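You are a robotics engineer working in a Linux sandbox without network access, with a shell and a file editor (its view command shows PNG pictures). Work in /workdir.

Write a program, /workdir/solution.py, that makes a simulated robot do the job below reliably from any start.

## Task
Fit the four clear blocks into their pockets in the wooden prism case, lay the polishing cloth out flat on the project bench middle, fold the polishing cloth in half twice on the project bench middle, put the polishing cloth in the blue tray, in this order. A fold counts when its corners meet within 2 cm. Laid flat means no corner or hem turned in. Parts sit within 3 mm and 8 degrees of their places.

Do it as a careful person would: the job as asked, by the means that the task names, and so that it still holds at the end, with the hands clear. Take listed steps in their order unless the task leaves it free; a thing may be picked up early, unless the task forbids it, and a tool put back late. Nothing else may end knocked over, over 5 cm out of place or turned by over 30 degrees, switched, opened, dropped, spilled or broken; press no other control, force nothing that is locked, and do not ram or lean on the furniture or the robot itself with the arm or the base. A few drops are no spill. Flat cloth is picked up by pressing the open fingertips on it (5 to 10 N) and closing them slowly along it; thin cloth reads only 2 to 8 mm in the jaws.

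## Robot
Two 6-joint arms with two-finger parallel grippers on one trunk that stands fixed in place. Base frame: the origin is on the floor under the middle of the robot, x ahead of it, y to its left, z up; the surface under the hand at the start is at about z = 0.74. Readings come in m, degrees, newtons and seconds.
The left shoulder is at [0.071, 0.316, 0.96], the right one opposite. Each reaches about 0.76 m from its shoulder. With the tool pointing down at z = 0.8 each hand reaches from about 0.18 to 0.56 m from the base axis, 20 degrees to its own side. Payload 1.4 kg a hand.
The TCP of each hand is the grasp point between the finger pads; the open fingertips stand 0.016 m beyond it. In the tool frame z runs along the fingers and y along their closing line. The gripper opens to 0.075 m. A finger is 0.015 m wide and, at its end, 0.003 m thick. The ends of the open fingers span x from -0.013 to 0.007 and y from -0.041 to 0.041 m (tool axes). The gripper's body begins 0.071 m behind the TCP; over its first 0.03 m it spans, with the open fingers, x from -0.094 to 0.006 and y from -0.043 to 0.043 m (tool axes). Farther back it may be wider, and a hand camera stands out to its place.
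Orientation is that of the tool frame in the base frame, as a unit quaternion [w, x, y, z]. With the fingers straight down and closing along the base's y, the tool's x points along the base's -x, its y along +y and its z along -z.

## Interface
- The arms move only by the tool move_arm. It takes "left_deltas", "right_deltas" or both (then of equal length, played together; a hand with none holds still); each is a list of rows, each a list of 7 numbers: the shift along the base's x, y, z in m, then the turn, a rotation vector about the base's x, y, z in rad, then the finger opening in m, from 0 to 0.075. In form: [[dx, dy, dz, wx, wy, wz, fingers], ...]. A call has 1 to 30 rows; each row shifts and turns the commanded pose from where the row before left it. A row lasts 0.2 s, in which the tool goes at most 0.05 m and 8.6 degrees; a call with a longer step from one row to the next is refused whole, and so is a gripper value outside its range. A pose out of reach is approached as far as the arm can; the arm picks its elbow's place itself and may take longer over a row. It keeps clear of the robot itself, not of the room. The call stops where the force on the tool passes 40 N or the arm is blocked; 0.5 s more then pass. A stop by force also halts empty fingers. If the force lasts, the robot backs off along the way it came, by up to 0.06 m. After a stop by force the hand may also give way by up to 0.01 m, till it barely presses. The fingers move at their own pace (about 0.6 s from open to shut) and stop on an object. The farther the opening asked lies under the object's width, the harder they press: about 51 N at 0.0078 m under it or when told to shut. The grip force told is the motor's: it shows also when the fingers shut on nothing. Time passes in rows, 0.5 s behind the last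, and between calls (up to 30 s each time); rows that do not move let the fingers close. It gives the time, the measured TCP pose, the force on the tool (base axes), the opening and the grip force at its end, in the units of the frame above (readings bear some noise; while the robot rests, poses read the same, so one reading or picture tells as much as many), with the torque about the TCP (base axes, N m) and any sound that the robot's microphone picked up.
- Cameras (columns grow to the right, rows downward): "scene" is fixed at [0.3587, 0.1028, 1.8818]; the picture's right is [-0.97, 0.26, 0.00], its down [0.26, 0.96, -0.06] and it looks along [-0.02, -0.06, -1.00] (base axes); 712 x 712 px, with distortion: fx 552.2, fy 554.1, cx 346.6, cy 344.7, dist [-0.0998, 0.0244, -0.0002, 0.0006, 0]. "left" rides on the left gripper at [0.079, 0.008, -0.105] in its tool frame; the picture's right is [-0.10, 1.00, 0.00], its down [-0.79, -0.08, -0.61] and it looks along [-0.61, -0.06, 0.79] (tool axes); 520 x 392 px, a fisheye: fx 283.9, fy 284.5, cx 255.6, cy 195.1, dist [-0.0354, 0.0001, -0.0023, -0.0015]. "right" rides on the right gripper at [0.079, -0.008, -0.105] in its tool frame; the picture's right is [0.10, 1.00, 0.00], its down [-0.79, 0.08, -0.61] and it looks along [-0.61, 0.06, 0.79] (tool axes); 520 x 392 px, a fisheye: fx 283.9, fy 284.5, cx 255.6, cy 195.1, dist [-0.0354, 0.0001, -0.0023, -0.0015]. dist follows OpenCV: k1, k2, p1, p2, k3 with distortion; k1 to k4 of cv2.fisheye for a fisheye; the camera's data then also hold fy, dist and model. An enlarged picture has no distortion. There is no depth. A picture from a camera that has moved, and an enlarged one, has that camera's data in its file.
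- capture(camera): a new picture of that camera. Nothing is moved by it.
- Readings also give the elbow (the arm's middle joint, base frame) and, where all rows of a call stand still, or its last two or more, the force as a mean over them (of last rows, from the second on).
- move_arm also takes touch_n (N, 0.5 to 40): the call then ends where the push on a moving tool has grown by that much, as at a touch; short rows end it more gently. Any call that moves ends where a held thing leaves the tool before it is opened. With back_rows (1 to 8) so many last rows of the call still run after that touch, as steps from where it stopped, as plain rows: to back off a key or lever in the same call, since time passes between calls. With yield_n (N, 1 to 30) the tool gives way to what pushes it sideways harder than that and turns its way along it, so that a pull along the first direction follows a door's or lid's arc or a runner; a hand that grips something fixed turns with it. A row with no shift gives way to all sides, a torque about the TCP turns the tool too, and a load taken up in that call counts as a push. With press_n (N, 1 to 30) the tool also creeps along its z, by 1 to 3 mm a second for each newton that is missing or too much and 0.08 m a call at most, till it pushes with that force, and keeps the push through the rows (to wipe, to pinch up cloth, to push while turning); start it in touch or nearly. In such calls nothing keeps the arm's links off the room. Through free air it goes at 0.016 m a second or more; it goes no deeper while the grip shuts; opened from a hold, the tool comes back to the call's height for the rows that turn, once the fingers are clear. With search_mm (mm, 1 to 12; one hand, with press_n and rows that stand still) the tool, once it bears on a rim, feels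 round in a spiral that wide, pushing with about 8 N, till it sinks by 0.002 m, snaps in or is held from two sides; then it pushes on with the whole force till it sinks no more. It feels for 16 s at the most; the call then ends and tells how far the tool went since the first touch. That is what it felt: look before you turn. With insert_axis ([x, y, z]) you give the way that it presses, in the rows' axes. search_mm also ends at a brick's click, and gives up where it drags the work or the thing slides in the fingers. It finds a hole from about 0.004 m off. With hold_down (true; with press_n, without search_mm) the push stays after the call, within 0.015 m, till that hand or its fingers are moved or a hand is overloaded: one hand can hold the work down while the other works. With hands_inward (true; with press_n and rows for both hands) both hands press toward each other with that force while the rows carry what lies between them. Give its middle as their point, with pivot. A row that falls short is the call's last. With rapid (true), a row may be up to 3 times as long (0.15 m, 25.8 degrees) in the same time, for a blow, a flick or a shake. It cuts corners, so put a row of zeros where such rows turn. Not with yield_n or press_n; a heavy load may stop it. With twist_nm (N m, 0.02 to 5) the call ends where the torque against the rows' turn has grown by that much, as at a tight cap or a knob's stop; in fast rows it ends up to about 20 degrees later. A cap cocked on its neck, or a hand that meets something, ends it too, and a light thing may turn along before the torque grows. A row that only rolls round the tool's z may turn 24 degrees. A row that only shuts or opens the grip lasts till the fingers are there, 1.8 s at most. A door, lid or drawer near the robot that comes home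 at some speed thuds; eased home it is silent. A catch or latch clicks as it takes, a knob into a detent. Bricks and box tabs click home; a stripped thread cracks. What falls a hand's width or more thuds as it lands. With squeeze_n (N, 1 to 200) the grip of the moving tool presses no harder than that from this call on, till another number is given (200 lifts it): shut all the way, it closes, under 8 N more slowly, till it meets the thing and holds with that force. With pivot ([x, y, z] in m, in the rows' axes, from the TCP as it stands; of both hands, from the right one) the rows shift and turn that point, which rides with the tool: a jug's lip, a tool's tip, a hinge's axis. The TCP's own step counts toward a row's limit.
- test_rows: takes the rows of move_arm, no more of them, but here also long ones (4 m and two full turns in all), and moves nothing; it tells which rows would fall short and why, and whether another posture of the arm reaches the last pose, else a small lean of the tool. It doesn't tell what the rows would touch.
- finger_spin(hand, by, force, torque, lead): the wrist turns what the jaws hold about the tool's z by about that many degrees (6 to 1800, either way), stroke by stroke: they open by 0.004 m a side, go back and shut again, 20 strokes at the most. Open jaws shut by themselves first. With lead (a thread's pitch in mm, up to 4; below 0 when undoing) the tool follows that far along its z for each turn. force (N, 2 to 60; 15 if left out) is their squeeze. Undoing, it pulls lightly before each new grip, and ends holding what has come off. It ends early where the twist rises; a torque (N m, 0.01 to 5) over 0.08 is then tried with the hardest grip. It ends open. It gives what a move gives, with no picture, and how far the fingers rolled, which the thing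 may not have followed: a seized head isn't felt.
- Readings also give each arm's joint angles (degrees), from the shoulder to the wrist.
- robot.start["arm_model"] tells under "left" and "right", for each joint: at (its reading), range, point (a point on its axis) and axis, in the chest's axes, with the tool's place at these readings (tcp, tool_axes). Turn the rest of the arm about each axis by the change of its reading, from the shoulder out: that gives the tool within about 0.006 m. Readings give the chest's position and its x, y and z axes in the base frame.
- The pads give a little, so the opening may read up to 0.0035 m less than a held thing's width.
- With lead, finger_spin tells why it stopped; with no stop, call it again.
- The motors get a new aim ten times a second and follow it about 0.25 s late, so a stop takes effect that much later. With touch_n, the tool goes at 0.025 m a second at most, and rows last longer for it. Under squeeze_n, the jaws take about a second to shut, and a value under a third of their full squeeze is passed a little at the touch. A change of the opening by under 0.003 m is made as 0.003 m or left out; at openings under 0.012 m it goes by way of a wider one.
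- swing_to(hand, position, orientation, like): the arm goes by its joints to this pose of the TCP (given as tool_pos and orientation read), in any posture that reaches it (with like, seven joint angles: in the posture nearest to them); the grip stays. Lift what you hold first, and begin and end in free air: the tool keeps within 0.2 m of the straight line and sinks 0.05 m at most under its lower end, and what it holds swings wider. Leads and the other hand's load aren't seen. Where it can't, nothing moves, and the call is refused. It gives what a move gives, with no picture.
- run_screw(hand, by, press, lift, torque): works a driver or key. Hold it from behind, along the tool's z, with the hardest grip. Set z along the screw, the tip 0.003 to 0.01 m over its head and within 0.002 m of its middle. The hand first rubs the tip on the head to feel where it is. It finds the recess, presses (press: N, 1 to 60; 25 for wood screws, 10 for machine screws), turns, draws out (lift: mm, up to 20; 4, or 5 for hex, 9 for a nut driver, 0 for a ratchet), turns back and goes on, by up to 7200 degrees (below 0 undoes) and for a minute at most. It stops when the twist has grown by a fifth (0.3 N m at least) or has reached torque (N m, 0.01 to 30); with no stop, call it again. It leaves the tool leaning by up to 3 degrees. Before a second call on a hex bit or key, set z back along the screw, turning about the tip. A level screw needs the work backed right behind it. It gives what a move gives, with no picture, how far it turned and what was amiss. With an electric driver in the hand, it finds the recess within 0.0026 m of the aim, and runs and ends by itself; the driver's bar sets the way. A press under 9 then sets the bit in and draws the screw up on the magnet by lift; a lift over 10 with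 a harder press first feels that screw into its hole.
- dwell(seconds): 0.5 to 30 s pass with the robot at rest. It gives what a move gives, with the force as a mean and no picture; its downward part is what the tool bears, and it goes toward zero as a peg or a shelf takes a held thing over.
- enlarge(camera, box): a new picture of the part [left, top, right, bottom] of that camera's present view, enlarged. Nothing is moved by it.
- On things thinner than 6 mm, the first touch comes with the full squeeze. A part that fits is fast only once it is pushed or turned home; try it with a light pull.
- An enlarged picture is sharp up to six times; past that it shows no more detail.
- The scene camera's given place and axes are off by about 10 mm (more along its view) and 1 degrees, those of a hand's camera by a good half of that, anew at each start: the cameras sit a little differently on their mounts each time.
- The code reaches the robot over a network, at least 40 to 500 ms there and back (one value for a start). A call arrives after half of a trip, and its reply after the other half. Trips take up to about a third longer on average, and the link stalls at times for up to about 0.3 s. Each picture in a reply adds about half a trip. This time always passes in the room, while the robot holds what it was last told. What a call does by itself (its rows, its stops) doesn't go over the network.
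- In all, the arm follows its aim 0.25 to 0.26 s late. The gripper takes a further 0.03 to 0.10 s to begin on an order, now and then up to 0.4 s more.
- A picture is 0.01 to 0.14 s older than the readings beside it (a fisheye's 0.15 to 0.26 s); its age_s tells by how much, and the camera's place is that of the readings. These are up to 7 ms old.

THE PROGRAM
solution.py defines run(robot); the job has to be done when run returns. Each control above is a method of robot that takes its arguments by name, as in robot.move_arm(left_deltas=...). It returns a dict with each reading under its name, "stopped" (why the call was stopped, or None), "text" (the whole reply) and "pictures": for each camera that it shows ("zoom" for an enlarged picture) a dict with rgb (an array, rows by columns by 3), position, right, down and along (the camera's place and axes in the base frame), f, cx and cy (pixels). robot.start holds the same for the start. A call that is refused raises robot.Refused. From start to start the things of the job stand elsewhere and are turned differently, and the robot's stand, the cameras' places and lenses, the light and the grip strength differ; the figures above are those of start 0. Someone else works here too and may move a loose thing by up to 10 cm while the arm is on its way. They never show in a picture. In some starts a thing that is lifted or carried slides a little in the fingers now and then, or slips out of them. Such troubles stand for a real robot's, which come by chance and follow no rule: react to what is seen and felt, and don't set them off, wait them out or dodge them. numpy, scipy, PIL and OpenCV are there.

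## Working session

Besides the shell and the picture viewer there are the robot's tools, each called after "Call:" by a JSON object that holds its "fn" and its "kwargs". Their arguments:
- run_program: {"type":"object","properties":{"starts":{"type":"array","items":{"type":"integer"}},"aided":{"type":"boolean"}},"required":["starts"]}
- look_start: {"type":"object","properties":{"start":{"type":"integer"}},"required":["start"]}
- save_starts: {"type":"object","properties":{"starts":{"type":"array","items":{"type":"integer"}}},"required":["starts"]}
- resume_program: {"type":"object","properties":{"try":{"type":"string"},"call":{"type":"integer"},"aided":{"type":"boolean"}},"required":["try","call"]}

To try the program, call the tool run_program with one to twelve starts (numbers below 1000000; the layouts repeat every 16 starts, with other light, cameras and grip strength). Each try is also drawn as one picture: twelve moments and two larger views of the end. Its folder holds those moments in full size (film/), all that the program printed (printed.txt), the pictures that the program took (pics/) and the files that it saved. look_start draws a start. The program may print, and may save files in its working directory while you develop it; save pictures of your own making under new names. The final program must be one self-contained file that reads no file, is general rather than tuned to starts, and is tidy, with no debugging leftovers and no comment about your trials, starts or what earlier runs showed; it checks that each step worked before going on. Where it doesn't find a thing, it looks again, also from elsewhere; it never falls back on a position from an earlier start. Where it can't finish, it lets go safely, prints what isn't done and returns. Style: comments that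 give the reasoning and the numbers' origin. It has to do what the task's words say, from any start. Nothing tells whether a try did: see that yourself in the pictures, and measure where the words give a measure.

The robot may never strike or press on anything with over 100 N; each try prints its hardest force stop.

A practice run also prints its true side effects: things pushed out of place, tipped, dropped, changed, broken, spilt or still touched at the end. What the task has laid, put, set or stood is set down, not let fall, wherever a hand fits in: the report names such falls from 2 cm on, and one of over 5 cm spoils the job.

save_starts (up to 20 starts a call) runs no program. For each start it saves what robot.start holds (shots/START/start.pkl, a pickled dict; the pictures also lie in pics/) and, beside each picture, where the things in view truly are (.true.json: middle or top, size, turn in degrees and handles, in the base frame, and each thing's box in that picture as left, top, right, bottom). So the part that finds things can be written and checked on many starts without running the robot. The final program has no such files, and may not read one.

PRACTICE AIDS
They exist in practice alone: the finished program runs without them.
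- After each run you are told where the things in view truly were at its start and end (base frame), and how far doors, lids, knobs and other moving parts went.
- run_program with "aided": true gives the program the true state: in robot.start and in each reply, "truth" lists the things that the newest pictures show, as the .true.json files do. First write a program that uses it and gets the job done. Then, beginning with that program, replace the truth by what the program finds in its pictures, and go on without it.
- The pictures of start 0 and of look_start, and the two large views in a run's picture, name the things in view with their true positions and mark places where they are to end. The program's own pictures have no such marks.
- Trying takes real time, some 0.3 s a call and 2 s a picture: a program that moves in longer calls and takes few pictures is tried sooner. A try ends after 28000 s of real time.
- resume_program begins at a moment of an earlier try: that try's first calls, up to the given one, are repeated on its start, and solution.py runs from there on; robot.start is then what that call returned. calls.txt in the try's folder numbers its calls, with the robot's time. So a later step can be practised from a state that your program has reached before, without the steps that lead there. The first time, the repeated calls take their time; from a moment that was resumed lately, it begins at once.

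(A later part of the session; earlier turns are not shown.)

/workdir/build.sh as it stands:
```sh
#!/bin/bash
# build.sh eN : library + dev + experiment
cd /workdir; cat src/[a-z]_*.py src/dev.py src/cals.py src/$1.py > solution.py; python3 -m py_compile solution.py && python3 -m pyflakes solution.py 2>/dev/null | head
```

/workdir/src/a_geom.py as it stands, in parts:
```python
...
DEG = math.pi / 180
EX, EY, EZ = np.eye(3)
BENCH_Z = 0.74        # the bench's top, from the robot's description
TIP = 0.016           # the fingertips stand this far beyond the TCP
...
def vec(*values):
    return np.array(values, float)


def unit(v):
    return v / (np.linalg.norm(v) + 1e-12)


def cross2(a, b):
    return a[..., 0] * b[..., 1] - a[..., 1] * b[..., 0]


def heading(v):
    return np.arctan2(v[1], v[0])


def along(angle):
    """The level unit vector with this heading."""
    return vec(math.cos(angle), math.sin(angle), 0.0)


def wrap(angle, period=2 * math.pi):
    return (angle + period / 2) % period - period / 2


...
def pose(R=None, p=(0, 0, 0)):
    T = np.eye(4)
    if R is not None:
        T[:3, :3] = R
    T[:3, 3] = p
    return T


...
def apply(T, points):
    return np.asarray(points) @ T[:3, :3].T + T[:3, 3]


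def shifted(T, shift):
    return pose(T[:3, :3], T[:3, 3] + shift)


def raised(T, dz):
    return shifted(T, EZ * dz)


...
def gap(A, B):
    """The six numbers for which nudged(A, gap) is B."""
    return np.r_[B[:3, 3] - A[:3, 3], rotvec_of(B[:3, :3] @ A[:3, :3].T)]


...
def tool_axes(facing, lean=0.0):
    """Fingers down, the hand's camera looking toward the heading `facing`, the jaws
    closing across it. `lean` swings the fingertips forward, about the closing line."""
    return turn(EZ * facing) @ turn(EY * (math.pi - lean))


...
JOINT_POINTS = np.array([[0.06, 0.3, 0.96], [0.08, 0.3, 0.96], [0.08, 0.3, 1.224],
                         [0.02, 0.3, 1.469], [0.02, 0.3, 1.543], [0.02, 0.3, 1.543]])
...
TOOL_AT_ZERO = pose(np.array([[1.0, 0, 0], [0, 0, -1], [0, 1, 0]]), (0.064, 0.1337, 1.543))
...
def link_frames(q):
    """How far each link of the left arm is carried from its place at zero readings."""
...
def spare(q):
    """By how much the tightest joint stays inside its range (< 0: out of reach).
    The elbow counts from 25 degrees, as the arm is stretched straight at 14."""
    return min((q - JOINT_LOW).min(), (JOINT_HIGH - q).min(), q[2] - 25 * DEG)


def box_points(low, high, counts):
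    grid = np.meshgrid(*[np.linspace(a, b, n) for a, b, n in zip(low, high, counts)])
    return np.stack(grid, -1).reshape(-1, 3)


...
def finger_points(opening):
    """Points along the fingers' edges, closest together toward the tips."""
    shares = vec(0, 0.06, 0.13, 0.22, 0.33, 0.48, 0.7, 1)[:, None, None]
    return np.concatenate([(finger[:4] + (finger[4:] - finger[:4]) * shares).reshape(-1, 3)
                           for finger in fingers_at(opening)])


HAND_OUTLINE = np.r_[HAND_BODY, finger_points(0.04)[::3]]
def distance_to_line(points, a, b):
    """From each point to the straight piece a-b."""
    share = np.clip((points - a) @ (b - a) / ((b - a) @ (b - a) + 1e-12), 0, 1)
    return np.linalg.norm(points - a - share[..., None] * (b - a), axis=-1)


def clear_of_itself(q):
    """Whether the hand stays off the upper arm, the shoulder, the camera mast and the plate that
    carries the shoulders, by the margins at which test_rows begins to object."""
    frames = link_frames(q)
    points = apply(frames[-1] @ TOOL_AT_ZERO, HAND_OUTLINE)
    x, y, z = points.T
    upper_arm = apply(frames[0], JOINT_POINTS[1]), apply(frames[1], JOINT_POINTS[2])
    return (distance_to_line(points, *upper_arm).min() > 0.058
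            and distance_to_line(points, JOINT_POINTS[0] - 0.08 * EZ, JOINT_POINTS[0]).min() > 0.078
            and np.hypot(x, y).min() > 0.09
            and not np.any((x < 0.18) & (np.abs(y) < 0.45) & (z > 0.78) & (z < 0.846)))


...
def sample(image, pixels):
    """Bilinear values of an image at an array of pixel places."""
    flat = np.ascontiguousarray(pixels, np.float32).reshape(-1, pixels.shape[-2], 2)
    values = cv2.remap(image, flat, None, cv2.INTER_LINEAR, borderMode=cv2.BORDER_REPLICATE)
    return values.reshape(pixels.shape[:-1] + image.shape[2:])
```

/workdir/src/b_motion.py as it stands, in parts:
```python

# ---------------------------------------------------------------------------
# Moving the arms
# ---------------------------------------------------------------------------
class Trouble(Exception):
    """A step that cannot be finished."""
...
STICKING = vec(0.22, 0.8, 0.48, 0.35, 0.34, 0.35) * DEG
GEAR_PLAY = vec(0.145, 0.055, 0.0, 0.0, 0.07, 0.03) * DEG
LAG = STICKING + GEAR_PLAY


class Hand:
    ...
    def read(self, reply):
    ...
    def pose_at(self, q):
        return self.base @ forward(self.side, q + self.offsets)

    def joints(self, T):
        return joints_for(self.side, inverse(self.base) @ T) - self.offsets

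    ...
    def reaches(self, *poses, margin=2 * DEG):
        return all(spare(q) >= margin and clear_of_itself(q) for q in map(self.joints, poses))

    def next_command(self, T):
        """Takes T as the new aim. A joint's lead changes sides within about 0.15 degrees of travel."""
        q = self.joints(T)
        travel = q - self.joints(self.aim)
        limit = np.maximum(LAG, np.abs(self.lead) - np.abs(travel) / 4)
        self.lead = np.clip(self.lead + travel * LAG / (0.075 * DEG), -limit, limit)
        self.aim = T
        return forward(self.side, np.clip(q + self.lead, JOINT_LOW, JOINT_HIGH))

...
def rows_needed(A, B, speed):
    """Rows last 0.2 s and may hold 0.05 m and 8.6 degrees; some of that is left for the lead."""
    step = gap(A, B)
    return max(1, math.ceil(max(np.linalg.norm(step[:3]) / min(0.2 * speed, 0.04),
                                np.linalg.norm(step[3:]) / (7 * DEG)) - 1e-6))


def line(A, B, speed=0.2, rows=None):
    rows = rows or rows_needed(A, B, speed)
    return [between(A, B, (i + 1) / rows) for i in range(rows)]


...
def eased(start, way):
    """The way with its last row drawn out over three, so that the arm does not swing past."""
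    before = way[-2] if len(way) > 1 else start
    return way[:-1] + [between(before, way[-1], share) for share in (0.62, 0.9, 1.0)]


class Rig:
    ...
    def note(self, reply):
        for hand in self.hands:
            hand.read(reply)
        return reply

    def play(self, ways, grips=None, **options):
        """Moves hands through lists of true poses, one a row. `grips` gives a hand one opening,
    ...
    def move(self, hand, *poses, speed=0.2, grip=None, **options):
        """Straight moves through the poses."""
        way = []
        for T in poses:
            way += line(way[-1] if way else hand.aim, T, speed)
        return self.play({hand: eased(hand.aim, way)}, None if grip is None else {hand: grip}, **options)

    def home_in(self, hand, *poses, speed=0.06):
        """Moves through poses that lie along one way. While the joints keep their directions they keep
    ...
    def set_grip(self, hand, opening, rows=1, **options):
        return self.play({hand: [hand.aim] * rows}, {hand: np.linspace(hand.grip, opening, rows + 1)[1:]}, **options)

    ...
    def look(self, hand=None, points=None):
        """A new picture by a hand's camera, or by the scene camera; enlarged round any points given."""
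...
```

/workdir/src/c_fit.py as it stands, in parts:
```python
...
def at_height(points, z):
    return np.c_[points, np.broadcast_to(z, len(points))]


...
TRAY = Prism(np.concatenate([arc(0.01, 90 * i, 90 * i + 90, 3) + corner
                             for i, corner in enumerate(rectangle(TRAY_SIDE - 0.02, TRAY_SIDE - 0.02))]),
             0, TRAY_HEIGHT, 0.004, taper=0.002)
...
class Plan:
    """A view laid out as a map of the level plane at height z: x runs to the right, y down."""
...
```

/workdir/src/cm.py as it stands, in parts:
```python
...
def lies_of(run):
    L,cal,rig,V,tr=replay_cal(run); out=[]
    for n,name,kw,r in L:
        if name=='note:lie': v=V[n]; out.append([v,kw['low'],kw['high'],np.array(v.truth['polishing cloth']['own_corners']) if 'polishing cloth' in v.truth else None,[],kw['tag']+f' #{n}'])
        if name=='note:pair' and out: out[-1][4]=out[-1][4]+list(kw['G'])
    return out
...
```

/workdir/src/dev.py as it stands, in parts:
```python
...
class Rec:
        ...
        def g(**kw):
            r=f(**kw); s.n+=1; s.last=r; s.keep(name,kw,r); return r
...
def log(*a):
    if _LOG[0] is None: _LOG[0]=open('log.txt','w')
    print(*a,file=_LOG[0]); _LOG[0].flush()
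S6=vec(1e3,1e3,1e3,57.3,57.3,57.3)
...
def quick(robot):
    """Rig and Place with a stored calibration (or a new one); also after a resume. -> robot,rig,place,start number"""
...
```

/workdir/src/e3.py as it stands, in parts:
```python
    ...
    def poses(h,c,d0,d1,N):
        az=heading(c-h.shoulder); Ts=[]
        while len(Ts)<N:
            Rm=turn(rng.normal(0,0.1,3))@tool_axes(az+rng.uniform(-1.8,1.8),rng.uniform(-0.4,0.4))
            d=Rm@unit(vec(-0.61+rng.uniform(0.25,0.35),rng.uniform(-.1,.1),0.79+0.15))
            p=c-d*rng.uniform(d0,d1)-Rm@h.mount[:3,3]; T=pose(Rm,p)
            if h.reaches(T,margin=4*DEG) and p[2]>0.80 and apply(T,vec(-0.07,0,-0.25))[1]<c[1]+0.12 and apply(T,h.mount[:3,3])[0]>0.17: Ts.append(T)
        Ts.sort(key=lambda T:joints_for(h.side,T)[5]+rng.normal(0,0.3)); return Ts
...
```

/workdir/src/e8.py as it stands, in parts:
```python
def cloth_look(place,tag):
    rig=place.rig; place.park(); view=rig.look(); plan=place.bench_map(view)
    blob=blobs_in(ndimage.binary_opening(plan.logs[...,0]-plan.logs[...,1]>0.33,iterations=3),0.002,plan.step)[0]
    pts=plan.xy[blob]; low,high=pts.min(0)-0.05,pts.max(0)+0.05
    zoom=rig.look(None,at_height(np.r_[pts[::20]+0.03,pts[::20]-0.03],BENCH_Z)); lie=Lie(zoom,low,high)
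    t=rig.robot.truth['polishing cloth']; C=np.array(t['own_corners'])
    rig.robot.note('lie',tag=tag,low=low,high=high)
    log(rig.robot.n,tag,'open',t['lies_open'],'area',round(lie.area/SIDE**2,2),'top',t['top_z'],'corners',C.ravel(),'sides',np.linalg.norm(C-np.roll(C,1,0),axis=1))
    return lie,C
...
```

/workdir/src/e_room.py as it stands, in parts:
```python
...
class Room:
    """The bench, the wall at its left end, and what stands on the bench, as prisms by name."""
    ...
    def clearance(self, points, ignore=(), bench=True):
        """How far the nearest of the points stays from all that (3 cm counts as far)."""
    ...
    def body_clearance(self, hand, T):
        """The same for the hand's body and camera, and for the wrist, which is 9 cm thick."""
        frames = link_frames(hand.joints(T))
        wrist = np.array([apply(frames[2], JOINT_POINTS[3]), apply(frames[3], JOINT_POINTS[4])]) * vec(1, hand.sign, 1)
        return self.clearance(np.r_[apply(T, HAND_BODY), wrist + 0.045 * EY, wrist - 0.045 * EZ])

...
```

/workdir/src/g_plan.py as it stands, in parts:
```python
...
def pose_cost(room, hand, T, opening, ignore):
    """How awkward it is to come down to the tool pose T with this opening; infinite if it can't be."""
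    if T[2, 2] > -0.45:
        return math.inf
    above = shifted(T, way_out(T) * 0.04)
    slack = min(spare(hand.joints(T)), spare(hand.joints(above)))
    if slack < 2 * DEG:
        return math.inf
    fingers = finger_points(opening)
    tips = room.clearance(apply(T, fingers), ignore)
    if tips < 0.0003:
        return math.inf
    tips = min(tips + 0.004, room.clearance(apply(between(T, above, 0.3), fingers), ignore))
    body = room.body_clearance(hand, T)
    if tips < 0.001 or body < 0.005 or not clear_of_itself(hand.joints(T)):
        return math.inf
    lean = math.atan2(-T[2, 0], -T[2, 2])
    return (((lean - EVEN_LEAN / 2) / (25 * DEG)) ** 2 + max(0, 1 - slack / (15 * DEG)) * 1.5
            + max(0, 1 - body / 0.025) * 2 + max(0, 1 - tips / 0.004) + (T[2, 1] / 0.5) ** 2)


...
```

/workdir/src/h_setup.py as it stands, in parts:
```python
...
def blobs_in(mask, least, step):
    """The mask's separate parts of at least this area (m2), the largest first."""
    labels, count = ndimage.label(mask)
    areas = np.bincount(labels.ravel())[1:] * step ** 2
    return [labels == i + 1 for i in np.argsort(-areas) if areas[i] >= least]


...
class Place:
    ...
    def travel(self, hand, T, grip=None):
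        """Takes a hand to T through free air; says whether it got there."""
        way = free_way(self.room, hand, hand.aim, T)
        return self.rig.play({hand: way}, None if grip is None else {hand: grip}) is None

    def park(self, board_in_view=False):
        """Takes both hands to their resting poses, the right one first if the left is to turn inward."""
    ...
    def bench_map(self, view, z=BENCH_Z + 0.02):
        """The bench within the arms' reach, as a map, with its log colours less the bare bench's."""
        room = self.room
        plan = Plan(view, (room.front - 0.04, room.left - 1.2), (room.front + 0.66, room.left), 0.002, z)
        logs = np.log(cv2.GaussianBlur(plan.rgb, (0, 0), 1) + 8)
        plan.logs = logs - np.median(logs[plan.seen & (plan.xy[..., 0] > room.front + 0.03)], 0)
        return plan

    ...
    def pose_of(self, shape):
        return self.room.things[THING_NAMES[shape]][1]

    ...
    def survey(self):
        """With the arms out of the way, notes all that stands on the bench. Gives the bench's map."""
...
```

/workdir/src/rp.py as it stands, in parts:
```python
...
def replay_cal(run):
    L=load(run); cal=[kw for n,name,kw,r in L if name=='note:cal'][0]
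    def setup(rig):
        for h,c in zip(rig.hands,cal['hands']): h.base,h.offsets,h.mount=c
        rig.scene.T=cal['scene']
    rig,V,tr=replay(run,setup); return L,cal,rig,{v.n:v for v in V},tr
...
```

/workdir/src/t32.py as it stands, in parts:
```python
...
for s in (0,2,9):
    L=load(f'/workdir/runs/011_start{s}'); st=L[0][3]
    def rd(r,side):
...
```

```bash
cd /workdir; python3 - <<'E'
p='/workdir/src/a_geom.py'; s=open(p).read()
a=s.index('def clear_of_itself(q):'); b=s.index('# ---------------------------------------------------------------------------\n# Pictures')
s=s[:a]+'''def self_clearance(q):
    """How far the hand stays off the upper arm, the shoulder, the camera mast and the plate that
    carries the shoulders, beyond the margins at which test_rows begins to object."""
    frames = link_frames(q)
    points = apply(frames[-1] @ TOOL_AT_ZERO, HAND_OUTLINE)
    x, y, z = points.T
    upper_arm = apply(frames[0], JOINT_POINTS[1]), apply(frames[1], JOINT_POINTS[2])
    return min(distance_to_line(points, *upper_arm).min() - 0.058,
               distance_to_line(points, JOINT_POINTS[0] - 0.08 * EZ, JOINT_POINTS[0]).min() - 0.078,
               np.hypot(x, y).min() - 0.09,
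               np.max([x - 0.18, np.abs(y) - 0.45, 0.78 - z, z - 0.846], 0).min())


'''+s[b:]
open(p,'w').write(s)
p='/workdir/src/b_motion.py'; s=open(p).read()
s=s.replace("spare(q) >= margin and clear_of_itself(q) for","spare(q) >= margin and self_clearance(q) > 0 for")
s=s.replace('''LAG = STICKING + GEAR_PLAY
''','''LAG = STICKING + GEAR_PLAY
STIFFNESS = vec(80, 80, 80, 10, 10, 10)     # N m for each rad that a joint is held off its command
''')
s=s.replace('''    def next_command(self, T):''','''    def pressing(self, T, newtons):
        """The aim at which fingertips that rest on the bench at T press straight down, without sliding."""
        q = self.joints(T)
        heights = vec(*(apply(self.pose_at(q + 1e-4 * e), TIP * EZ)[2] for e in np.eye(6)))
        return self.pose_at(q - newtons * (heights - apply(T, TIP * EZ)[2]) / 1e-4 / STIFFNESS)

    def next_command(self, T):''')
open(p,'w').write(s)
p='/workdir/src/g_plan.py'; s=open(p).read()
s=s.replace("not clear_of_itself(hand.joints(T))","self_clearance(hand.joints(T)) < 0")
open(p,'w').write(s)
E
cat > src/j_cloth.py <<'E'


# ---------------------------------------------------------------------------
# Seeing the cloth
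# ---------------------------------------------------------------------------

SIDE = 0.345

Tip = namedtuple("Tip", "place inward clean")      # clean: from 0 to 1, how like a corner of the cloth it is


def redness(rgb):
    return np.log((rgb[..., 0] + 8) / (rgb[..., 1] + 8))


def line_through(points):
    """The line that fits the points: their middle, its direction from first to last, and how far they stray."""
    middle = points.mean(0)
    _, spreads, axes = np.linalg.svd(points - middle, full_matrices=False)
    return middle, axes[0] * np.sign(axes[0] @ (points[-1] - points[0])), spreads[1] / math.sqrt(len(points))


class Lie:
    """How the cloth lies, by its outline seen from above."""

    def __init__(self, view, low, high, z=BENCH_Z + 0.002):
        self.plan = plan = Plan(view, low, high, 0.001, z)
        cue = redness(cv2.GaussianBlur(plan.rgb, (0, 0), 0.8))
        # The cloth's redness is about 0.6 over the bench's, the board's 0.2, the sheen of a fold's 0.35.
        light = plan.rgb.sum(-1)
        mask = plan.seen & (cue > 0.3 + np.percentile(cue[plan.seen & (light > np.percentile(light[plan.seen], 80))], 30))
        core = blobs_in(ndimage.binary_opening(mask, iterations=5), 0.003, plan.step)
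        if not core:
            raise Trouble("the cloth can't be seen")
        self.mask = ndimage.binary_fill_holes(ndimage.binary_dilation(core[0], iterations=15, mask=ndimage.binary_opening(mask)))
        contour = max(cv2.findContours(self.mask.astype(np.uint8), cv2.RETR_EXTERNAL, cv2.CHAIN_APPROX_NONE)[0], key=len)
        if cv2.contourArea(contour, oriented=True) < 0:
            contour = np.ascontiguousarray(contour[::-1])
        self.rim = plan.place(contour[:, 0])        # anticlockwise
        self.vertices = plan.place(cv2.approxPolyDP(contour, 5, True)[:, 0])
        self.share = self.mask.sum() * plan.step ** 2 / SIDE ** 2
        self.middle = plan.xy[self.mask].mean(0)
        self.depths = cv2.distanceTransform(self.mask.astype(np.uint8), cv2.DIST_L2, 5) * plan.step

    def depth(self, points):
        """How far points lie inside the outline; 0 outside."""
        return sample(self.depths, (np.asarray(points)[..., :2] - self.plan.low) / self.plan.step)

    def rim_from(self, point):
        return np.roll(self.rim, -np.linalg.norm(self.rim - point, axis=1).argmin(), 0)

    def tips(self):
        """The pointed places of the outline. At a corner of the cloth two straight hems meet squarely."""
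        tips = []
        for point in self.vertices:
            rim = self.rim_from(point)
            (a, onward, stray_a), (b, back, stray_b) = line_through(rim[6:55]), line_through(rim[-6:-55:-1])
            angle = (heading(back) - heading(onward)) % (2 * math.pi)
            if 0 < angle < 145 * DEG:
                meeting = a + onward * cross2(b - a, back) / cross2(onward, back)
                blunt = np.linalg.norm(rim - meeting, axis=1).min()
                clean = math.exp(-((angle - 90 * DEG) / (12 * DEG)) ** 2 - ((stray_a + stray_b) / 0.003) ** 2 - (blunt / 0.007) ** 2)
                tips.append(Tip(meeting if blunt < 0.005 else point, unit(onward + back), clean))
        return tips

    def bulge(self, a, b):
        """How far the shorter stretch of the outline between two of its points strays from a straight line."""
        rim = self.rim_from(a)
        end = np.linalg.norm(rim - b, axis=1).argmin()
        return min(np.abs(cross2(part - a, unit(b - a))).max() for part in (rim[:end + 1], rim[end:]))
E
cat > src/k_clothhands.py <<'E'


# ---------------------------------------------------------------------------
# Handling cloth. Moves are given for the fingertips; the hands lean as their reach demands.
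# ---------------------------------------------------------------------------

FINGERTIP = vec(0.004, 0, TIP)
PINCH_SPAN = 0.04       # a narrower pinch often fails to raise a pleat in this cloth
PINCH_FORCE = 8.0


def fingertip(T):
    return apply(T, FINGERTIP)


def tip_pose(tip, facing, lean):
    R = tool_axes(facing, lean)
    return pose(R, tip - R @ FINGERTIP)


def stance_of(T):
    """(facing, lean) of a tool whose closing line is level."""
    facing = heading(T[:3, 1]) - math.pi / 2
    return vec(wrap(facing), math.atan2(T[:3, 2] @ along(facing), -T[2, 2]))


class ClothHands:
    def __init__(self, place):
        self.place, self.rig, self.room = place, place.rig, place.room

    def strain(self, hand, tip, stance, facing):
        """How awkward a stance is where `facing` is wanted; from 50 on it can't be taken."""
        T = tip_pose(tip, *stance)
        q = hand.joints(T)
        margins = vec((spare(q) - 2 * DEG) / (12 * DEG), self_clearance(q) / 0.02,
                      (self.room.body_clearance(hand, T) - 0.005) / 0.02 if tip[2] < BENCH_Z + 0.2 else 1)
        return ((wrap(stance[0] - facing) / (30 * DEG)) ** 2 + ((stance[1] - 10 * DEG) / (40 * DEG)) ** 2
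                + 3 * (np.maximum(0, 1 - margins) ** 2).sum() + 50 * (margins.min() < 0))

    def best_stance(self, hand, tip, facing, near=None):
        """(strain, stance) for the fingertips at a point; the search starts from the stance `near`."""
        outward = heading(tip - hand.shoulder)
        stances = [near] if near is not None else []
        best = min([(self.strain(hand, tip, stance, facing), *stance) for stance in stances], default=(math.inf,))
        if best[0] > 50:
            stances = itertools.product(outward + vec(-70, -35, 0, 35, 70) * DEG, np.arange(-5, 90, 11) * DEG)
            best = min((self.strain(hand, tip, stance, facing), *stance) for stance in stances)
        for step in vec(8, 4, 2) * DEG:
            while True:
                stances = best[1:] + step * np.array([[1, 0], [-1, 0], [0, 1], [0, -1]])
                other = min((self.strain(hand, tip, stance, facing), *stance) for stance in stances)
                if other[0] >= best[0]:
                    break
                best = other
        return best[0], vec(*best[1:])

    def lead(self, paths, speed=0.12, **options):
        """Leads hands together through lists of (fingertip, facing), equally long. Says whether they got there."""
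        ways, marks = {hand: [] for hand in paths}, {hand: [hand.aim] for hand in paths}
        ends = {hand: (fingertip(hand.aim), stance_of(hand.aim)[0]) for hand in paths}
        for goals in zip(*paths.values()):
            pieces = math.ceil(max(np.linalg.norm(tip - ends[hand][0]) for hand, (tip, _) in zip(paths, goals)) / 0.05 + 1e-6)
            for hand, (tip, facing) in zip(paths, goals):
                for point, wanted in zip(np.linspace(ends[hand][0], tip, pieces + 1)[1:], np.linspace(ends[hand][1], facing, pieces + 1)[1:]):
                    strain, stance = self.best_stance(hand, point, wanted, stance_of(marks[hand][-1]))
                    if strain > 50:
                        log('  strained', hand.side, point, stance / DEG)
                    marks[hand].append(tip_pose(point, *stance))
                ends[hand] = tip, facing
        for pieces in zip(*(zip(poses, poses[1:]) for poses in marks.values())):
            rows = max(rows_needed(A, B, speed) for A, B in pieces)
            for hand, (A, B) in zip(paths, pieces):
                ways[hand] += line(A, B, rows=rows)
        stopped = self.rig.play({hand: eased(hand.aim, way) for hand, way in ways.items()}, **options)
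        if stopped:
            log('  STOP', stopped, [l for l in self.rig.robot.last['text'].split('\n') if 'row' in l])
        return not stopped

    def grip_for(self, hand, lie, point, facing, margin):
        """(strain, pose) of the pinch nearest to a point that has both fingertips `margin` inside the outline."""
        spots = at_height(box_points((-0.05, -0.05, 0), (0.05, 0.05, 0), (51, 51, 1))[:, :2] + point[:2], BENCH_Z)
        tip, stance = spots[np.argmin(np.linalg.norm(spots[:, :2] - point[:2], axis=1) + (lie.depth(spots) < 0.015))], None
        for _ in range(2):
            strain, stance = self.best_stance(hand, tip, facing, stance)
            across = along(stance[0] + math.pi / 2) * (PINCH_SPAN / 2 + 0.0015)
            depths = np.minimum(lie.depth(spots + across), lie.depth(spots - across))
            tip = spots[np.argmin(np.linalg.norm(spots[:, :2] - point[:2], axis=1) + 20 * np.maximum(0, margin - depths))]
        T = tip_pose(tip, *stance)
        return strain + 50 * (self.room.clearance(apply(raised(T, 0.004), finger_points(PINCH_SPAN)), bench=False) < 0.003), T

    def holds(self, hand):
        """Shut on nothing the jaws read 0; one pleat of this cloth reads 1.6 mm."""
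        return 0.0007 < hand.opening < 0.012

    def pinch(self, hand, T):
        """Presses the open fingertips on the cloth at T and shuts them slowly; says whether they hold it."""
        rig = self.rig
        above = fingertip(T) + 0.085 * EZ
        self.place.travel(hand, tip_pose(above, *self.best_stance(hand, above, stance_of(T)[0], stance_of(T))[1]), PINCH_SPAN)
        miss = rig.home_in(hand, raised(T, 0.03), raised(T, 0.008), speed=0.1)
        T = shifted(T, -miss * vec(1, 1, 0))
        way = line(hand.aim, T, rows=2) + line(T, hand.pressing(T, PINCH_FORCE), rows=3)
        rig.play({hand: way + way[-1:] * 2})
        log('  ', rig.robot.n, hand.side, 'pressed', (gap(T, hand.at) * S6).round(1), 'F', hand.force, stance_of(T) / DEG)
        rig.set_grip(hand, 0, rows=8)
        log('  ', rig.robot.n, hand.side, 'shut', (gap(T, hand.at) * S6).round(1), 'F', hand.force, hand.opening)
        rig.move(hand, T, raised(T, 0.012), speed=0.06)
        return self.holds(hand)

    def stretch(self, span, facing):
        """Moves the hands apart till the cloth between them is taut, which shows as their lag behind
        their aims (about 2 N at 6 mm each). Gives the distance of the fingertips with that pull eased."""
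        left, right = self.rig.hands
        apart = along(facing + math.pi / 2)
        while True:
            distance = (fingertip(left.at) - fingertip(right.at)) @ apart
            lag = (fingertip(left.aim) - fingertip(right.aim)) @ apart - distance
            log('   stretch', round(distance, 3), round(lag * 1e3, 1), left.opening, right.opening)
            if lag > 0.012 or distance > 1.45 * SIDE or not (self.holds(left) and self.holds(right)):
                return distance - 0.25 * lag
            step = 0.009 + max(0, span - distance) / 2
            if not self.lead({hand: [(fingertip(hand.aim) + apart * hand.sign * step, facing)] for hand in (left, right)}, 0.08):
                return distance

    def let_go(self, *hands, rise=0.07):
        self.rig.play({hand: [hand.aim] * 4 for hand in hands}, {hand: np.linspace(0.01, PINCH_SPAN, 4) for hand in hands})
        self.lead({hand: [(fingertip(hand.aim) + rise * EZ, stance_of(hand.aim)[0])] for hand in hands})
E
cat > src/e9.py <<'E'
def cloth_look(place,tag):
    rig=place.rig; place.park(); view=rig.look(); plan=place.bench_map(view)
    blob=blobs_in(ndimage.binary_opening(plan.logs[...,0]-plan.logs[...,1]>0.33,iterations=3),0.002,plan.step)[0]
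    pts=plan.xy[blob]; low,high=pts.min(0)-0.05,pts.max(0)+0.05
    zoom=rig.look(None,at_height(np.r_[pts[::20]+0.04,pts[::20]-0.04,pts[::20]+[0.04,-0.04],pts[::20]-[0.04,-0.04]],BENCH_Z)); lie=Lie(zoom,low,high)
    t=rig.robot.truth['polishing cloth']; C=np.array(t['own_corners'])
    rig.robot.note('lie',tag=tag,low=low,high=high)
    log(rig.robot.n,tag,'open',t['lies_open'],'share',round(lie.share,2),'top',t['top_z'],'corners',C.ravel(),'sides',np.linalg.norm(C-np.roll(C,1,0),axis=1))
    log('     tips',[(t.place.round(3).tolist(),round(t.clean,2)) for t in lie.tips() if t.clean>0.05])
    return lie,C
def spread_round(place,ch,lie,yc,margin,away_ok):
    rig=place.rig; L,R=rig.hands; room=place.room; opts=[]
    for a,b in itertools.permutations(lie.tips(),2):
        d=b.place-a.place; D=np.linalg.norm(d)
        if 0.17<D<0.41 and d[1]>0.05:
            opts.append((a.clean+b.clean+3*min(D,SIDE)/SIDE+1.5*(lie.share>0.35)*math.exp(-((D-SIDE)/0.06)**2-(lie.bulge(a.place,b.place)/0.03)**2),a,b))
    best=(-1e9,)
    for score,a,b in sorted(opts,key=lambda o:-o[0]):
        if score<best[0]: break
        f=heading(b.place-a.place)-math.pi/2
        G={h:ch.grip_for(h,lie,t.place,f,margin if t.clean>0.3 else 0.01) for h,t in ((R,a),(L,b))}
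        score-=0.15*sum(g[0] for g in G.values())
        if score>best[0]: best=(score,a,b,f,{h:g[1] for h,g in G.items()})
    score,a,b,f,G=best
    log(' pair',score,a,b); rig.robot.note('pair',G=list(G.values()))
    if score<-2: raise Trouble('no pair')
    for h,T in G.items():
        if not ch.pinch(h,T):
            log(' missed'); ch.let_go(*[k for k in (R,L) if k is h or ch.holds(k)]); return
    span=np.linalg.norm(fingertip(L.aim)-fingertip(R.aim))
    away=away_ok and lie.share>0.65 and (lie.middle-a.place)@along(f)[:2]<0
    near=max(0.255,room.front+0.035)
    def at(x,z,span): return {h:(vec(x,yc+h.sign*span/2,BENCH_Z+z),0.0) for h in (L,R)}
    def go(*marks,**kw): return ch.lead({h:[m[h] for m in marks] for h in (L,R)},**kw)
    x0=near-0.03 if away else near+SIDE-0.02
    go({h:(fingertip(h.aim)+0.08*EZ+(along(f)*(-0.04 if away else 0)),f) for h in (L,R)},at(0.36,0.39,span-0.02),speed=0.15)
    span=ch.stretch(span,0.0)
    go(at(x0,0.37,span))
    if away: go(at(x0,0.35,span),at(x0+0.05,0.315,span),at(near+SIDE-0.035,0.02,span),at(near+SIDE-0.015,0.004,span))
    else: go(at(x0,0.35,span),at(x0-0.05,0.315,span),at(near+0.01,0.025,span),at(near-0.005,0.004,span))
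    log(rig.robot.n,' laid',away,span,[gap(h.aim,h.at)[:3]*1e3 for h in (L,R)])
    ch.let_go(L,R)
def square_of(lie):
    (c,(w,h),ang)=cv2.minAreaRect(lie.rim.astype(np.float32)); ang=ang*DEG
    yaw=wrap(ang,math.pi/2)
    if abs(wrap(ang-yaw,math.pi))>0.5: w,h=h,w
    return vec(*c,BENCH_Z),yaw,w,h
def run(robot):
    robot,rig,place,s=quick(robot); L,R=rig.hands; room=place.room; ch=ClothHands(place)
    k=[0,1,2,3,9,10].index(s); margin=[0.006,0.01,0.014][k%3]; away_ok=k not in (1,5); log('start',s,margin,away_ok)
    try:
        place.survey(); room.things.pop('cloth',None)
        tray=place.pose_of(TRAY); yc=apply(tray,TRAY.corners)[:,1].max()+0.015+SIDE/2
        yc=max(yc,room.left-0.59-0.045); log('yc',yc)
        for rnd in range(6):
            lie,C=cloth_look(place,f'r{rnd}')
            if robot.truth['polishing cloth']['lies_open']>0.93: break
            spread_round(place,ch,lie,yc+0.03*(lie.share<0.35),margin,away_ok)
        else: raise Trouble('not flat')
        # first fold
        c,yaw,w,h=square_of(lie); log('square',c,yaw/DEG,w,h); u,v=along(yaw),along(yaw+math.pi/2)
        G={hd:ch.grip_for(hd,lie,c+u*w/2+v*hd.sign*h/2,yaw,margin) for hd in (R,L)}; robot.note('pair',G=[g[1] for g in G.values()])
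        for hd,(st,T) in G.items(): log('pinch',st,ch.pinch(hd,T))
        paths={}
        for hd,(st,T) in G.items():
            p=fingertip(T); r=(p-c)@u; base=p-u*r
            paths[hd]=[(base+u*r*a+EZ*z,yaw) for a,z in ((0.85,0.05),(0.4,0.11),(-0.2,0.12),(-0.8,0.06),(-1,0.025),(-1,0.007))]
        ch.lead(paths,0.1); ch.let_go(L,R)
        lie,C=cloth_look(place,'fold1')
        c,yaw,w,h=square_of(lie); log('strip',c,yaw/DEG,w,h); u,v=along(yaw),along(yaw+math.pi/2)
        f=yaw-math.pi/2 if k%2==0 else yaw
        st,T=ch.grip_for(L,lie,c+v*h/2,f,margin); robot.note('pair',G=[T]); log('pinch',st,ch.pinch(L,T))
        p=fingertip(T); r=(p-c)@v; base=p-v*r
        ch.lead({L:[(base+v*r*a+EZ*z,f) for a,z in ((0.85,0.05),(0.4,0.11),(-0.2,0.12),(-0.8,0.06),(-1,0.025),(-1,0.009))]},0.1); ch.let_go(L)
        lie,C=cloth_look(place,'fold2')
    except Exception:
        import traceback; log(traceback.format_exc())
    log('end',robot.n,robot.last.get('t'),_tm.time()-robot.t0)
E
./build.sh e9; cd src; cat > t33.py <<'E'
from cm import *
for s in (0,1,2,7,9):
    for v,low,high,C,G,tag in lies_of(f'/workdir/runs/011_start{s}'):
        lie=Lie(v,low,high); print(s,tag,round(lie.share,2),[(round(t.clean,2),int(np.linalg.norm(C[:,:2]-t.place,axis=1).min()*1e3)) for t in lie.tips()])
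L,cal,rig,V,tr=replay_cal('/workdir/runs/011_start2')
class P: pass
p=P(); p.rig=rig; p.room=Room(cal['front'],cal['left']); ch=ClothHands(p)
t=time.time()
for h in rig.hands:
  for tip in [(0.58,0.26+h.sign*.15,0.744),(0.25,0.26+h.sign*.15,0.744),(0.22,0.26+h.sign*.15,1.11),(0.58,0.26+h.sign*.15,1.11),(0.25,0.11+h.sign*.15,0.744),(0.6,0.11+h.sign*.15,0.744),(0.22,0.11+h.sign*.15,1.11)]:
    st,a=ch.best_stance(h,vec(*tip),0); print(h.side,tip,round(st,1),a/DEG)
print(time.time()-t)
E
python3 t33.py
```

```text
0 r0 #10 0.15 [(0.0, 33), (0.0, 51), (0.0, 100), (0.0, 31), (0.02, 52), (0.0, 43), (0.09, 6), (0.0, 71), (0.0, 59), (0.0, 27)]
0 r1 #46 0.23 [(0.0, 69), (0.0, 58), (0.0, 38), (0.14, 37), (0.0, 43), (0.0, 40), (0.0, 39), (0.0, 28), (0.01, 23), (0.0, 20), (0.0, 75), (0.0, 95), (0.0, 72)]
0 r2 #74 0.61 [(0.3, 34), (0.73, 8), (0.21, 85), (0.0, 60), (0.0, 33), (0.0, 22)]
0 end #111 0.65 [(0.65, 34), (0.3, 11), (0.0, 34), (0.11, 84), (0.08, 39), (0.0, 29)]
1 r0 #10 0.15 [(0.0, 36), (0.0, 5), (0.0, 35), (0.0, 13), (0.0, 1), (0.0, 7), (0.0, 5), (0.0, 14), (0.0, 100), (0.0, 55), (0.0, 15), (0.0, 28)]
1 r1 #39 0.5 [(0.0, 28), (0.0, 27), (0.0, 28), (0.0, 80), (0.59, 6), (0.0, 48), (0.0, 32), (0.03, 17), (0.02, 18), (0.0, 33), (0.0, 31)]
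1 r2 #63 0.55 [(0.13, 46), (0.86, 6), (0.58, 4), (0.0, 3), (0.0, 63), (0.0, 57), (0.01, 72), (0.0, 60)]
1 end #99 0.3 [(0.0, 55), (0.41, 9), (0.0, 89), (0.04, 105), (0.1, 6), (0.0, 46)]
2 r0 #10 0.15 [(0.0, 27), (0.0, 49), (0.0, 11), (0.01, 48), (0.0, 35), (0.05, 6), (0.11, 8), (0.01, 9), (0.0, 9), (0.0, 5), (0.0, 57), (0.0, 31)]
2 r1 #40 0.52 [(0.0, 38), (0.66, 4), (0.0, 68), (0.0, 7), (0.0, 27), (0.0, 61), (0.0, 52), (0.0, 50), (0.0, 34), (0.0, 6), (0.0, 14)]
2 r2 #64 0.76 [(0.89, 7), (0.94, 3), (0.51, 41), (0.06, 41), (0.41, 15)]
2 end #91 0.85 [(0.18, 33), (0.78, 6), (0.21, 7), (0.48, 46)]
7 r0 #10 0.14 [(0.0, 24), (0.12, 36), (0.0, 64), (0.0, 4), (0.0, 28), (0.0, 17), (0.0, 0), (0.0, 14), (0.0, 16), (0.0, 38), (0.0, 14), (0.01, 20)]
7 r1 #38 0.43 [(0.03, 31), (0.0, 24), (0.55, 7), (0.06, 52), (0.0, 31), (0.0, 3), (0.0, 27), (0.0, 34), (0.01, 39), (0.02, 40)]
7 r2 #65 0.56 [(0.01, 49), (0.14, 36), (0.0, 45), (0.22, 10), (0.0, 27), (0.02, 17), (0.0, 36), (0.0, 72), (0.0, 72), (0.0, 65), (0.03, 68), (0.02, 60)]
7 end #89 0.7 [(0.09, 69), (0.81, 7), (0.25, 21), (0.0, 68), (0.0, 67), (0.0, 58)]
9 r0 #10 0.14 [(0.0, 22), (0.0, 60), (0.0, 76), (0.0, 14), (0.0, 36), (0.0, 20), (0.0, 14)]
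9 r1 #46 0.32 [(0.0, 31), (0.14, 141), (0.0, 137), (0.0, 52), (0.0, 57), (0.02, 60), (0.0, 65), (0.77, 11), (0.0, 47), (0.0, 35)]
9 end #48 0.32 [(0.0, 31), (0.0, 40), (0.2, 140), (0.07, 137), (0.01, 138), (0.0, 53), (0.0, 57), (0.01, 59), (0.0, 65), (0.77, 11), (0.0, 47), (0.0, 35)]
left (0.58, 0.41000000000000003, 0.744) 0.0 [-0.0558 11.    ]
left (0.25, 0.41000000000000003, 0.744) 0.2 [-0.9314 -9.    ]
left (0.22, 0.41000000000000003, 1.11) 1.2 [14.5085 47.    ]
left (0.58, 0.41000000000000003, 1.11) 0.9 [ 5.9442 46.    ]
left (0.25, 0.26, 0.744) 0.3 [ 0.1113 -9.    ]
left (0.6, 0.26, 0.744) 0.0 [-0.2364 15.    ]
left (0.22, 0.26, 1.11) 1.0 [-8.0362 48.    ]
right (0.58, 0.11000000000000001, 0.744) 3.0 [20.2544 46.    ]
right (0.25, 0.11000000000000001, 0.744) 0.3 [ 3.1363 -9.    ]
right (0.22, 0.11000000000000001, 1.11) 3.9 [54.6821 39.    ]
right (0.58, 0.11000000000000001, 1.11) 3.2 [ 5.2544 81.    ]
right (0.25, -0.039999999999999994, 0.744) 0.2 [ 0.8418 -9.    ]
right (0.6, -0.039999999999999994, 0.744) 0.3 [ 2.71 31.  ]
right (0.22, -0.039999999999999994, 1.11) 1.5 [29.3925 39.    ]
0.9897725582122803
```

Call:
{"fn": "run_program", "kwargs": {"starts": [0,1,2,3,9,10], "aided": true}}

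```text
start 0: the program ran to its end; ended at 351 s after 110 calls; force stops 0; side effects: none; picture: runs/012_start0/film.png
truly, at the start (base frame, m): wooden prism case middle [0.608, 0.378, 0.75], turned 172.0 degrees; triangular prism middle [0.346, 0.395, 0.765], turned -70.0 degrees; half-round block middle [0.266, 0.523, 0.754], turned -86.0 degrees; oblong block middle [0.436, 0.367, 0.765], turned -126.0 degrees; round block middle [0.458, 0.475, 0.759], turned -96.0 degrees; polishing cloth middle [0.446, 0.063, 0.764], its own corners [[0.435, 0.18, 0.741], [0.477, 0.101, 0.741], [0.435, -0.082, 0.741], [0.411, 0.116, 0.776]], 17% lying open; cloth tray top [0.451, -0.242, 0.744], turned -96.0 degrees; prism board middle [0.369, 0.438, 0.746], turned -90.0 degrees; blue tray middle [0.451, -0.242, 0.752], turned -96.0 degrees
truly, at the end (base frame, m): wooden prism case middle [0.608, 0.378, 0.75], turned 172.0 degrees; triangular prism middle [0.346, 0.395, 0.765], turned -70.0 degrees; half-round block middle [0.266, 0.523, 0.754], turned -86.0 degrees; oblong block middle [0.436, 0.367, 0.765], turned -126.0 degrees; round block middle [0.458, 0.475, 0.759], turned -96.0 degrees; polishing cloth middle [0.327, 0.015, 0.747], its own corners [[0.325, -0.079, 0.742], [0.237, 0.099, 0.739], [0.281, -0.07, 0.741], [0.295, -0.047, 0.742]], 27% lying open; project bench middle top [0.49, 0.108, 0.74], turned -90.0 degrees; cloth tray top [0.451, -0.242, 0.744], turned -96.0 degrees; prism board middle [0.369, 0.438, 0.746], turned -90.0 degrees

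start 1: the program ran to its end; ended at 471 s after 155 calls; force stops 0; side effects: none; picture: runs/012_start1/film.png
truly, at the start (base frame, m): wooden prism case middle [0.455, 0.56, 0.75], turned -88.0 degrees; triangular prism middle [0.246, 0.497, 0.765], turned -73.0 degrees; half-round block middle [0.185, 0.591, 0.759], turned 32.0 degrees; oblong block middle [0.307, 0.492, 0.765], turned -101.0 degrees; round block middle [0.308, 0.582, 0.765], turned -93.0 degrees; polishing cloth middle [0.346, 0.164, 0.765], its own corners [[0.335, 0.28, 0.741], [0.378, 0.201, 0.741], [0.335, 0.019, 0.741], [0.312, 0.217, 0.777]], 17% lying open; project bench middle top [0.39, 0.208, 0.74], turned -90.0 degrees; cloth tray top [0.323, -0.115, 0.744], turned -101.0 degrees; blue tray middle [0.323, -0.115, 0.752], turned -101.0 degrees; prism board middle [0.271, 0.538, 0.746], turned -93.0 degrees
truly, at the end (base frame, m): wooden prism case middle [0.455, 0.56, 0.75], turned -88.0 degrees; triangular prism middle [0.246, 0.497, 0.765], turned -73.0 degrees; half-round block middle [0.185, 0.591, 0.759], turned 32.0 degrees; oblong block middle [0.307, 0.492, 0.765], turned -101.0 degrees; round block middle [0.308, 0.582, 0.765], turned -93.0 degrees; polishing cloth middle [0.331, 0.225, 0.744], its own corners [[0.471, 0.409, 0.745], [0.248, 0.379, 0.748], [0.238, 0.073, 0.741], [0.438, 0.063, 0.741]], 68% lying open; project bench middle top [0.39, 0.208, 0.74], turned -90.0 degrees; cloth tray top [0.323, -0.115, 0.744], turned -101.0 degrees; prism board middle [0.271, 0.538, 0.746], turned -93.0 degrees; blue tray middle [0.323, -0.115, 0.752], turned -101.0 degrees

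start 2: the program ran to its end; ended at 502 s after 157 calls; force stops 0; side effects: none; picture: runs/012_start2/film.png
truly, at the start (base frame, m): wooden prism case middle [0.528, 0.671, 0.75], turned -106.0 degrees; triangular prism middle [0.285, 0.493, 0.765], turned -63.0 degrees; half-round block middle [0.293, 0.572, 0.765], turned 27.0 degrees; oblong block middle [0.346, 0.498, 0.765], turned -91.0 degrees; round block middle [0.369, 0.593, 0.765], turned 111.0 degrees; polishing cloth middle [0.396, 0.213, 0.764], its own corners [[0.385, 0.33, 0.741], [0.427, 0.251, 0.741], [0.385, 0.068, 0.741], [0.361, 0.266, 0.776]], 17% lying open; project bench middle top [0.44, 0.258, 0.74], turned -90.0 degrees; cloth tray top [0.411, -0.144, 0.744], turned -91.0 degrees; prism board middle [0.303, 0.538, 0.746], turned -83.0 degrees; blue tray middle [0.411, -0.144, 0.752], turned -91.0 degrees
truly, at the end (base frame, m): wooden prism case middle [0.528, 0.671, 0.75], turned -106.0 degrees; triangular prism middle [0.285, 0.493, 0.765], turned -63.0 degrees; half-round block middle [0.293, 0.572, 0.765], turned 27.0 degrees; oblong block middle [0.346, 0.498, 0.765], turned -91.0 degrees; round block middle [0.369, 0.593, 0.765], turned 111.0 degrees; polishing cloth middle [0.322, 0.21, 0.743], its own corners [[0.469, 0.391, 0.741], [0.245, 0.362, 0.75], [0.231, 0.071, 0.742], [0.442, 0.088, 0.741]], 73% lying open; project bench middle top [0.44, 0.258, 0.74], turned -90.0 degrees; cloth tray top [0.411, -0.144, 0.744], turned -91.0 degrees; prism board middle [0.303, 0.538, 0.746], turned -83.0 degrees; blue tray middle [0.411, -0.144, 0.752], turned -91.0 degrees

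start 3: the program ran to its end; ended at 342 s after 130 calls; force stops 0; side effects: none; picture: runs/012_start3/film.png
truly, at the start (base frame, m): wooden prism case middle [0.478, 0.462, 0.75], turned -102.0 degrees; triangular prism middle [0.244, 0.5, 0.765], turned -72.0 degrees; half-round block middle [0.33, 0.569, 0.765], turned -129.0 degrees; oblong block middle [0.162, 0.577, 0.754], turned -91.0 degrees; round block middle [0.332, 0.5, 0.765], turned -171.0 degrees; polishing cloth middle [0.346, 0.163, 0.764], its own corners [[0.335, 0.28, 0.741], [0.377, 0.201, 0.741], [0.335, 0.018, 0.741], [0.311, 0.216, 0.776]], 17% lying open; project bench middle top [0.39, 0.208, 0.74], turned -90.0 degrees; cloth tray top [0.33, -0.138, 0.744], turned -86.0 degrees; blue tray middle [0.33, -0.138, 0.752], turned -86.0 degrees; prism board middle [0.268, 0.542, 0.746], turned -92.0 degrees
truly, at the end (base frame, m): wooden prism case middle [0.478, 0.462, 0.75], turned -102.0 degrees; triangular prism middle [0.244, 0.5, 0.765], turned -72.0 degrees; half-round block middle [0.33, 0.569, 0.765], turned -129.0 degrees; oblong block middle [0.162, 0.577, 0.754], turned -91.0 degrees; round block middle [0.332, 0.5, 0.765], turned -171.0 degrees; polishing cloth middle [0.298, 0.127, 0.748], its own corners [[0.279, 0.355, 0.76], [0.382, 0.125, 0.744], [0.312, -0.025, 0.741], [0.358, 0.063, 0.743]], 36% lying open; project bench middle top [0.39, 0.208, 0.74], turned -90.0 degrees; cloth tray top [0.331, -0.164, 0.744], turned -84.0 degrees; blue tray middle [0.331, -0.164, 0.752], turned -84.0 degrees; prism board middle [0.268, 0.542, 0.746], turned -92.0 degrees

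start 9: the program ran to its end; ended at 366 s after 115 calls; force stops 0; side effects: none; picture: runs/012_start9/film.png
truly, at the start (base frame, m): wooden prism case middle [0.45, 0.683, 0.75], turned -87.0 degrees; triangular prism middle [0.246, 0.545, 0.765], turned -70.0 degrees; half-round block middle [0.211, 0.679, 0.765], turned -20.0 degrees; oblong block middle [0.307, 0.543, 0.765], turned -98.0 degrees; round block middle [0.287, 0.654, 0.765], turned 90.0 degrees; polishing cloth middle [0.346, 0.213, 0.764], its own corners [[0.335, 0.33, 0.741], [0.377, 0.251, 0.741], [0.335, 0.068, 0.741], [0.311, 0.266, 0.776]], 17% lying open; project bench middle top [0.39, 0.258, 0.74], turned -90.0 degrees; cloth tray top [0.309, -0.127, 0.744], turned -91.0 degrees; prism board middle [0.269, 0.588, 0.746], turned -90.0 degrees; blue tray middle [0.309, -0.127, 0.752], turned -91.0 degrees
truly, at the end (base frame, m): wooden prism case middle [0.45, 0.683, 0.75], turned -87.0 degrees; triangular prism middle [0.246, 0.545, 0.765], turned -70.0 degrees; half-round block middle [0.211, 0.679, 0.765], turned -20.0 degrees; oblong block middle [0.307, 0.543, 0.765], turned -98.0 degrees; round block middle [0.287, 0.654, 0.765], turned 90.0 degrees; polishing cloth middle [0.378, 0.217, 0.743], its own corners [[0.291, 0.375, 0.749], [0.493, 0.344, 0.741], [0.486, 0.07, 0.741], [0.283, 0.054, 0.743]], 79% lying open; project bench middle top [0.39, 0.258, 0.74], turned -90.0 degrees; cloth tray top [0.309, -0.127, 0.744], turned -91.0 degrees; prism board middle [0.269, 0.588, 0.746], turned -90.0 degrees

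start 10: the program ran to its end; ended at 458 s after 143 calls; force stops 0; side effects: none; picture: runs/012_start10/film.png
truly, at the start (base frame, m): wooden prism case middle [0.568, 0.445, 0.75], turned -100.0 degrees; triangular prism middle [0.346, 0.395, 0.765], turned -70.0 degrees; half-round block middle [0.263, 0.474, 0.754], turned -98.0 degrees; oblong block middle [0.439, 0.54, 0.762], turned -99.0 degrees; round block middle [0.36, 0.483, 0.765], turned 114.0 degrees; polishing cloth middle [0.446, 0.065, 0.765], its own corners [[0.435, 0.18, 0.741], [0.478, 0.101, 0.741], [0.422, -0.059, 0.752], [0.41, 0.115, 0.773]], 16% lying open; project bench middle top [0.49, 0.108, 0.74], turned -90.0 degrees; cloth tray top [0.417, -0.199, 0.744], turned -93.0 degrees; prism board middle [0.369, 0.438, 0.746], turned -90.0 degrees; blue tray middle [0.417, -0.199, 0.752], turned -93.0 degrees
truly, at the end (base frame, m): wooden prism case middle [0.568, 0.445, 0.75], turned -100.0 degrees; triangular prism middle [0.346, 0.395, 0.765], turned -70.0 degrees; half-round block middle [0.263, 0.474, 0.754], turned -98.0 degrees; oblong block middle [0.439, 0.54, 0.762], turned -99.0 degrees; round block middle [0.36, 0.483, 0.765], turned 114.0 degrees; polishing cloth middle [0.367, 0.14, 0.747], its own corners [[0.288, 0.265, 0.741], [0.26, -0.016, 0.741], [0.531, 0.006, 0.746], [0.469, 0.33, 0.745]], 57% lying open; project bench middle top [0.49, 0.108, 0.74], turned -90.0 degrees; cloth tray top [0.417, -0.199, 0.744], turned -93.0 degrees; prism board middle [0.369, 0.438, 0.746], turned -90.0 degrees; blue tray middle [0.417, -0.199, 0.752], turned -93.0 degrees
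```

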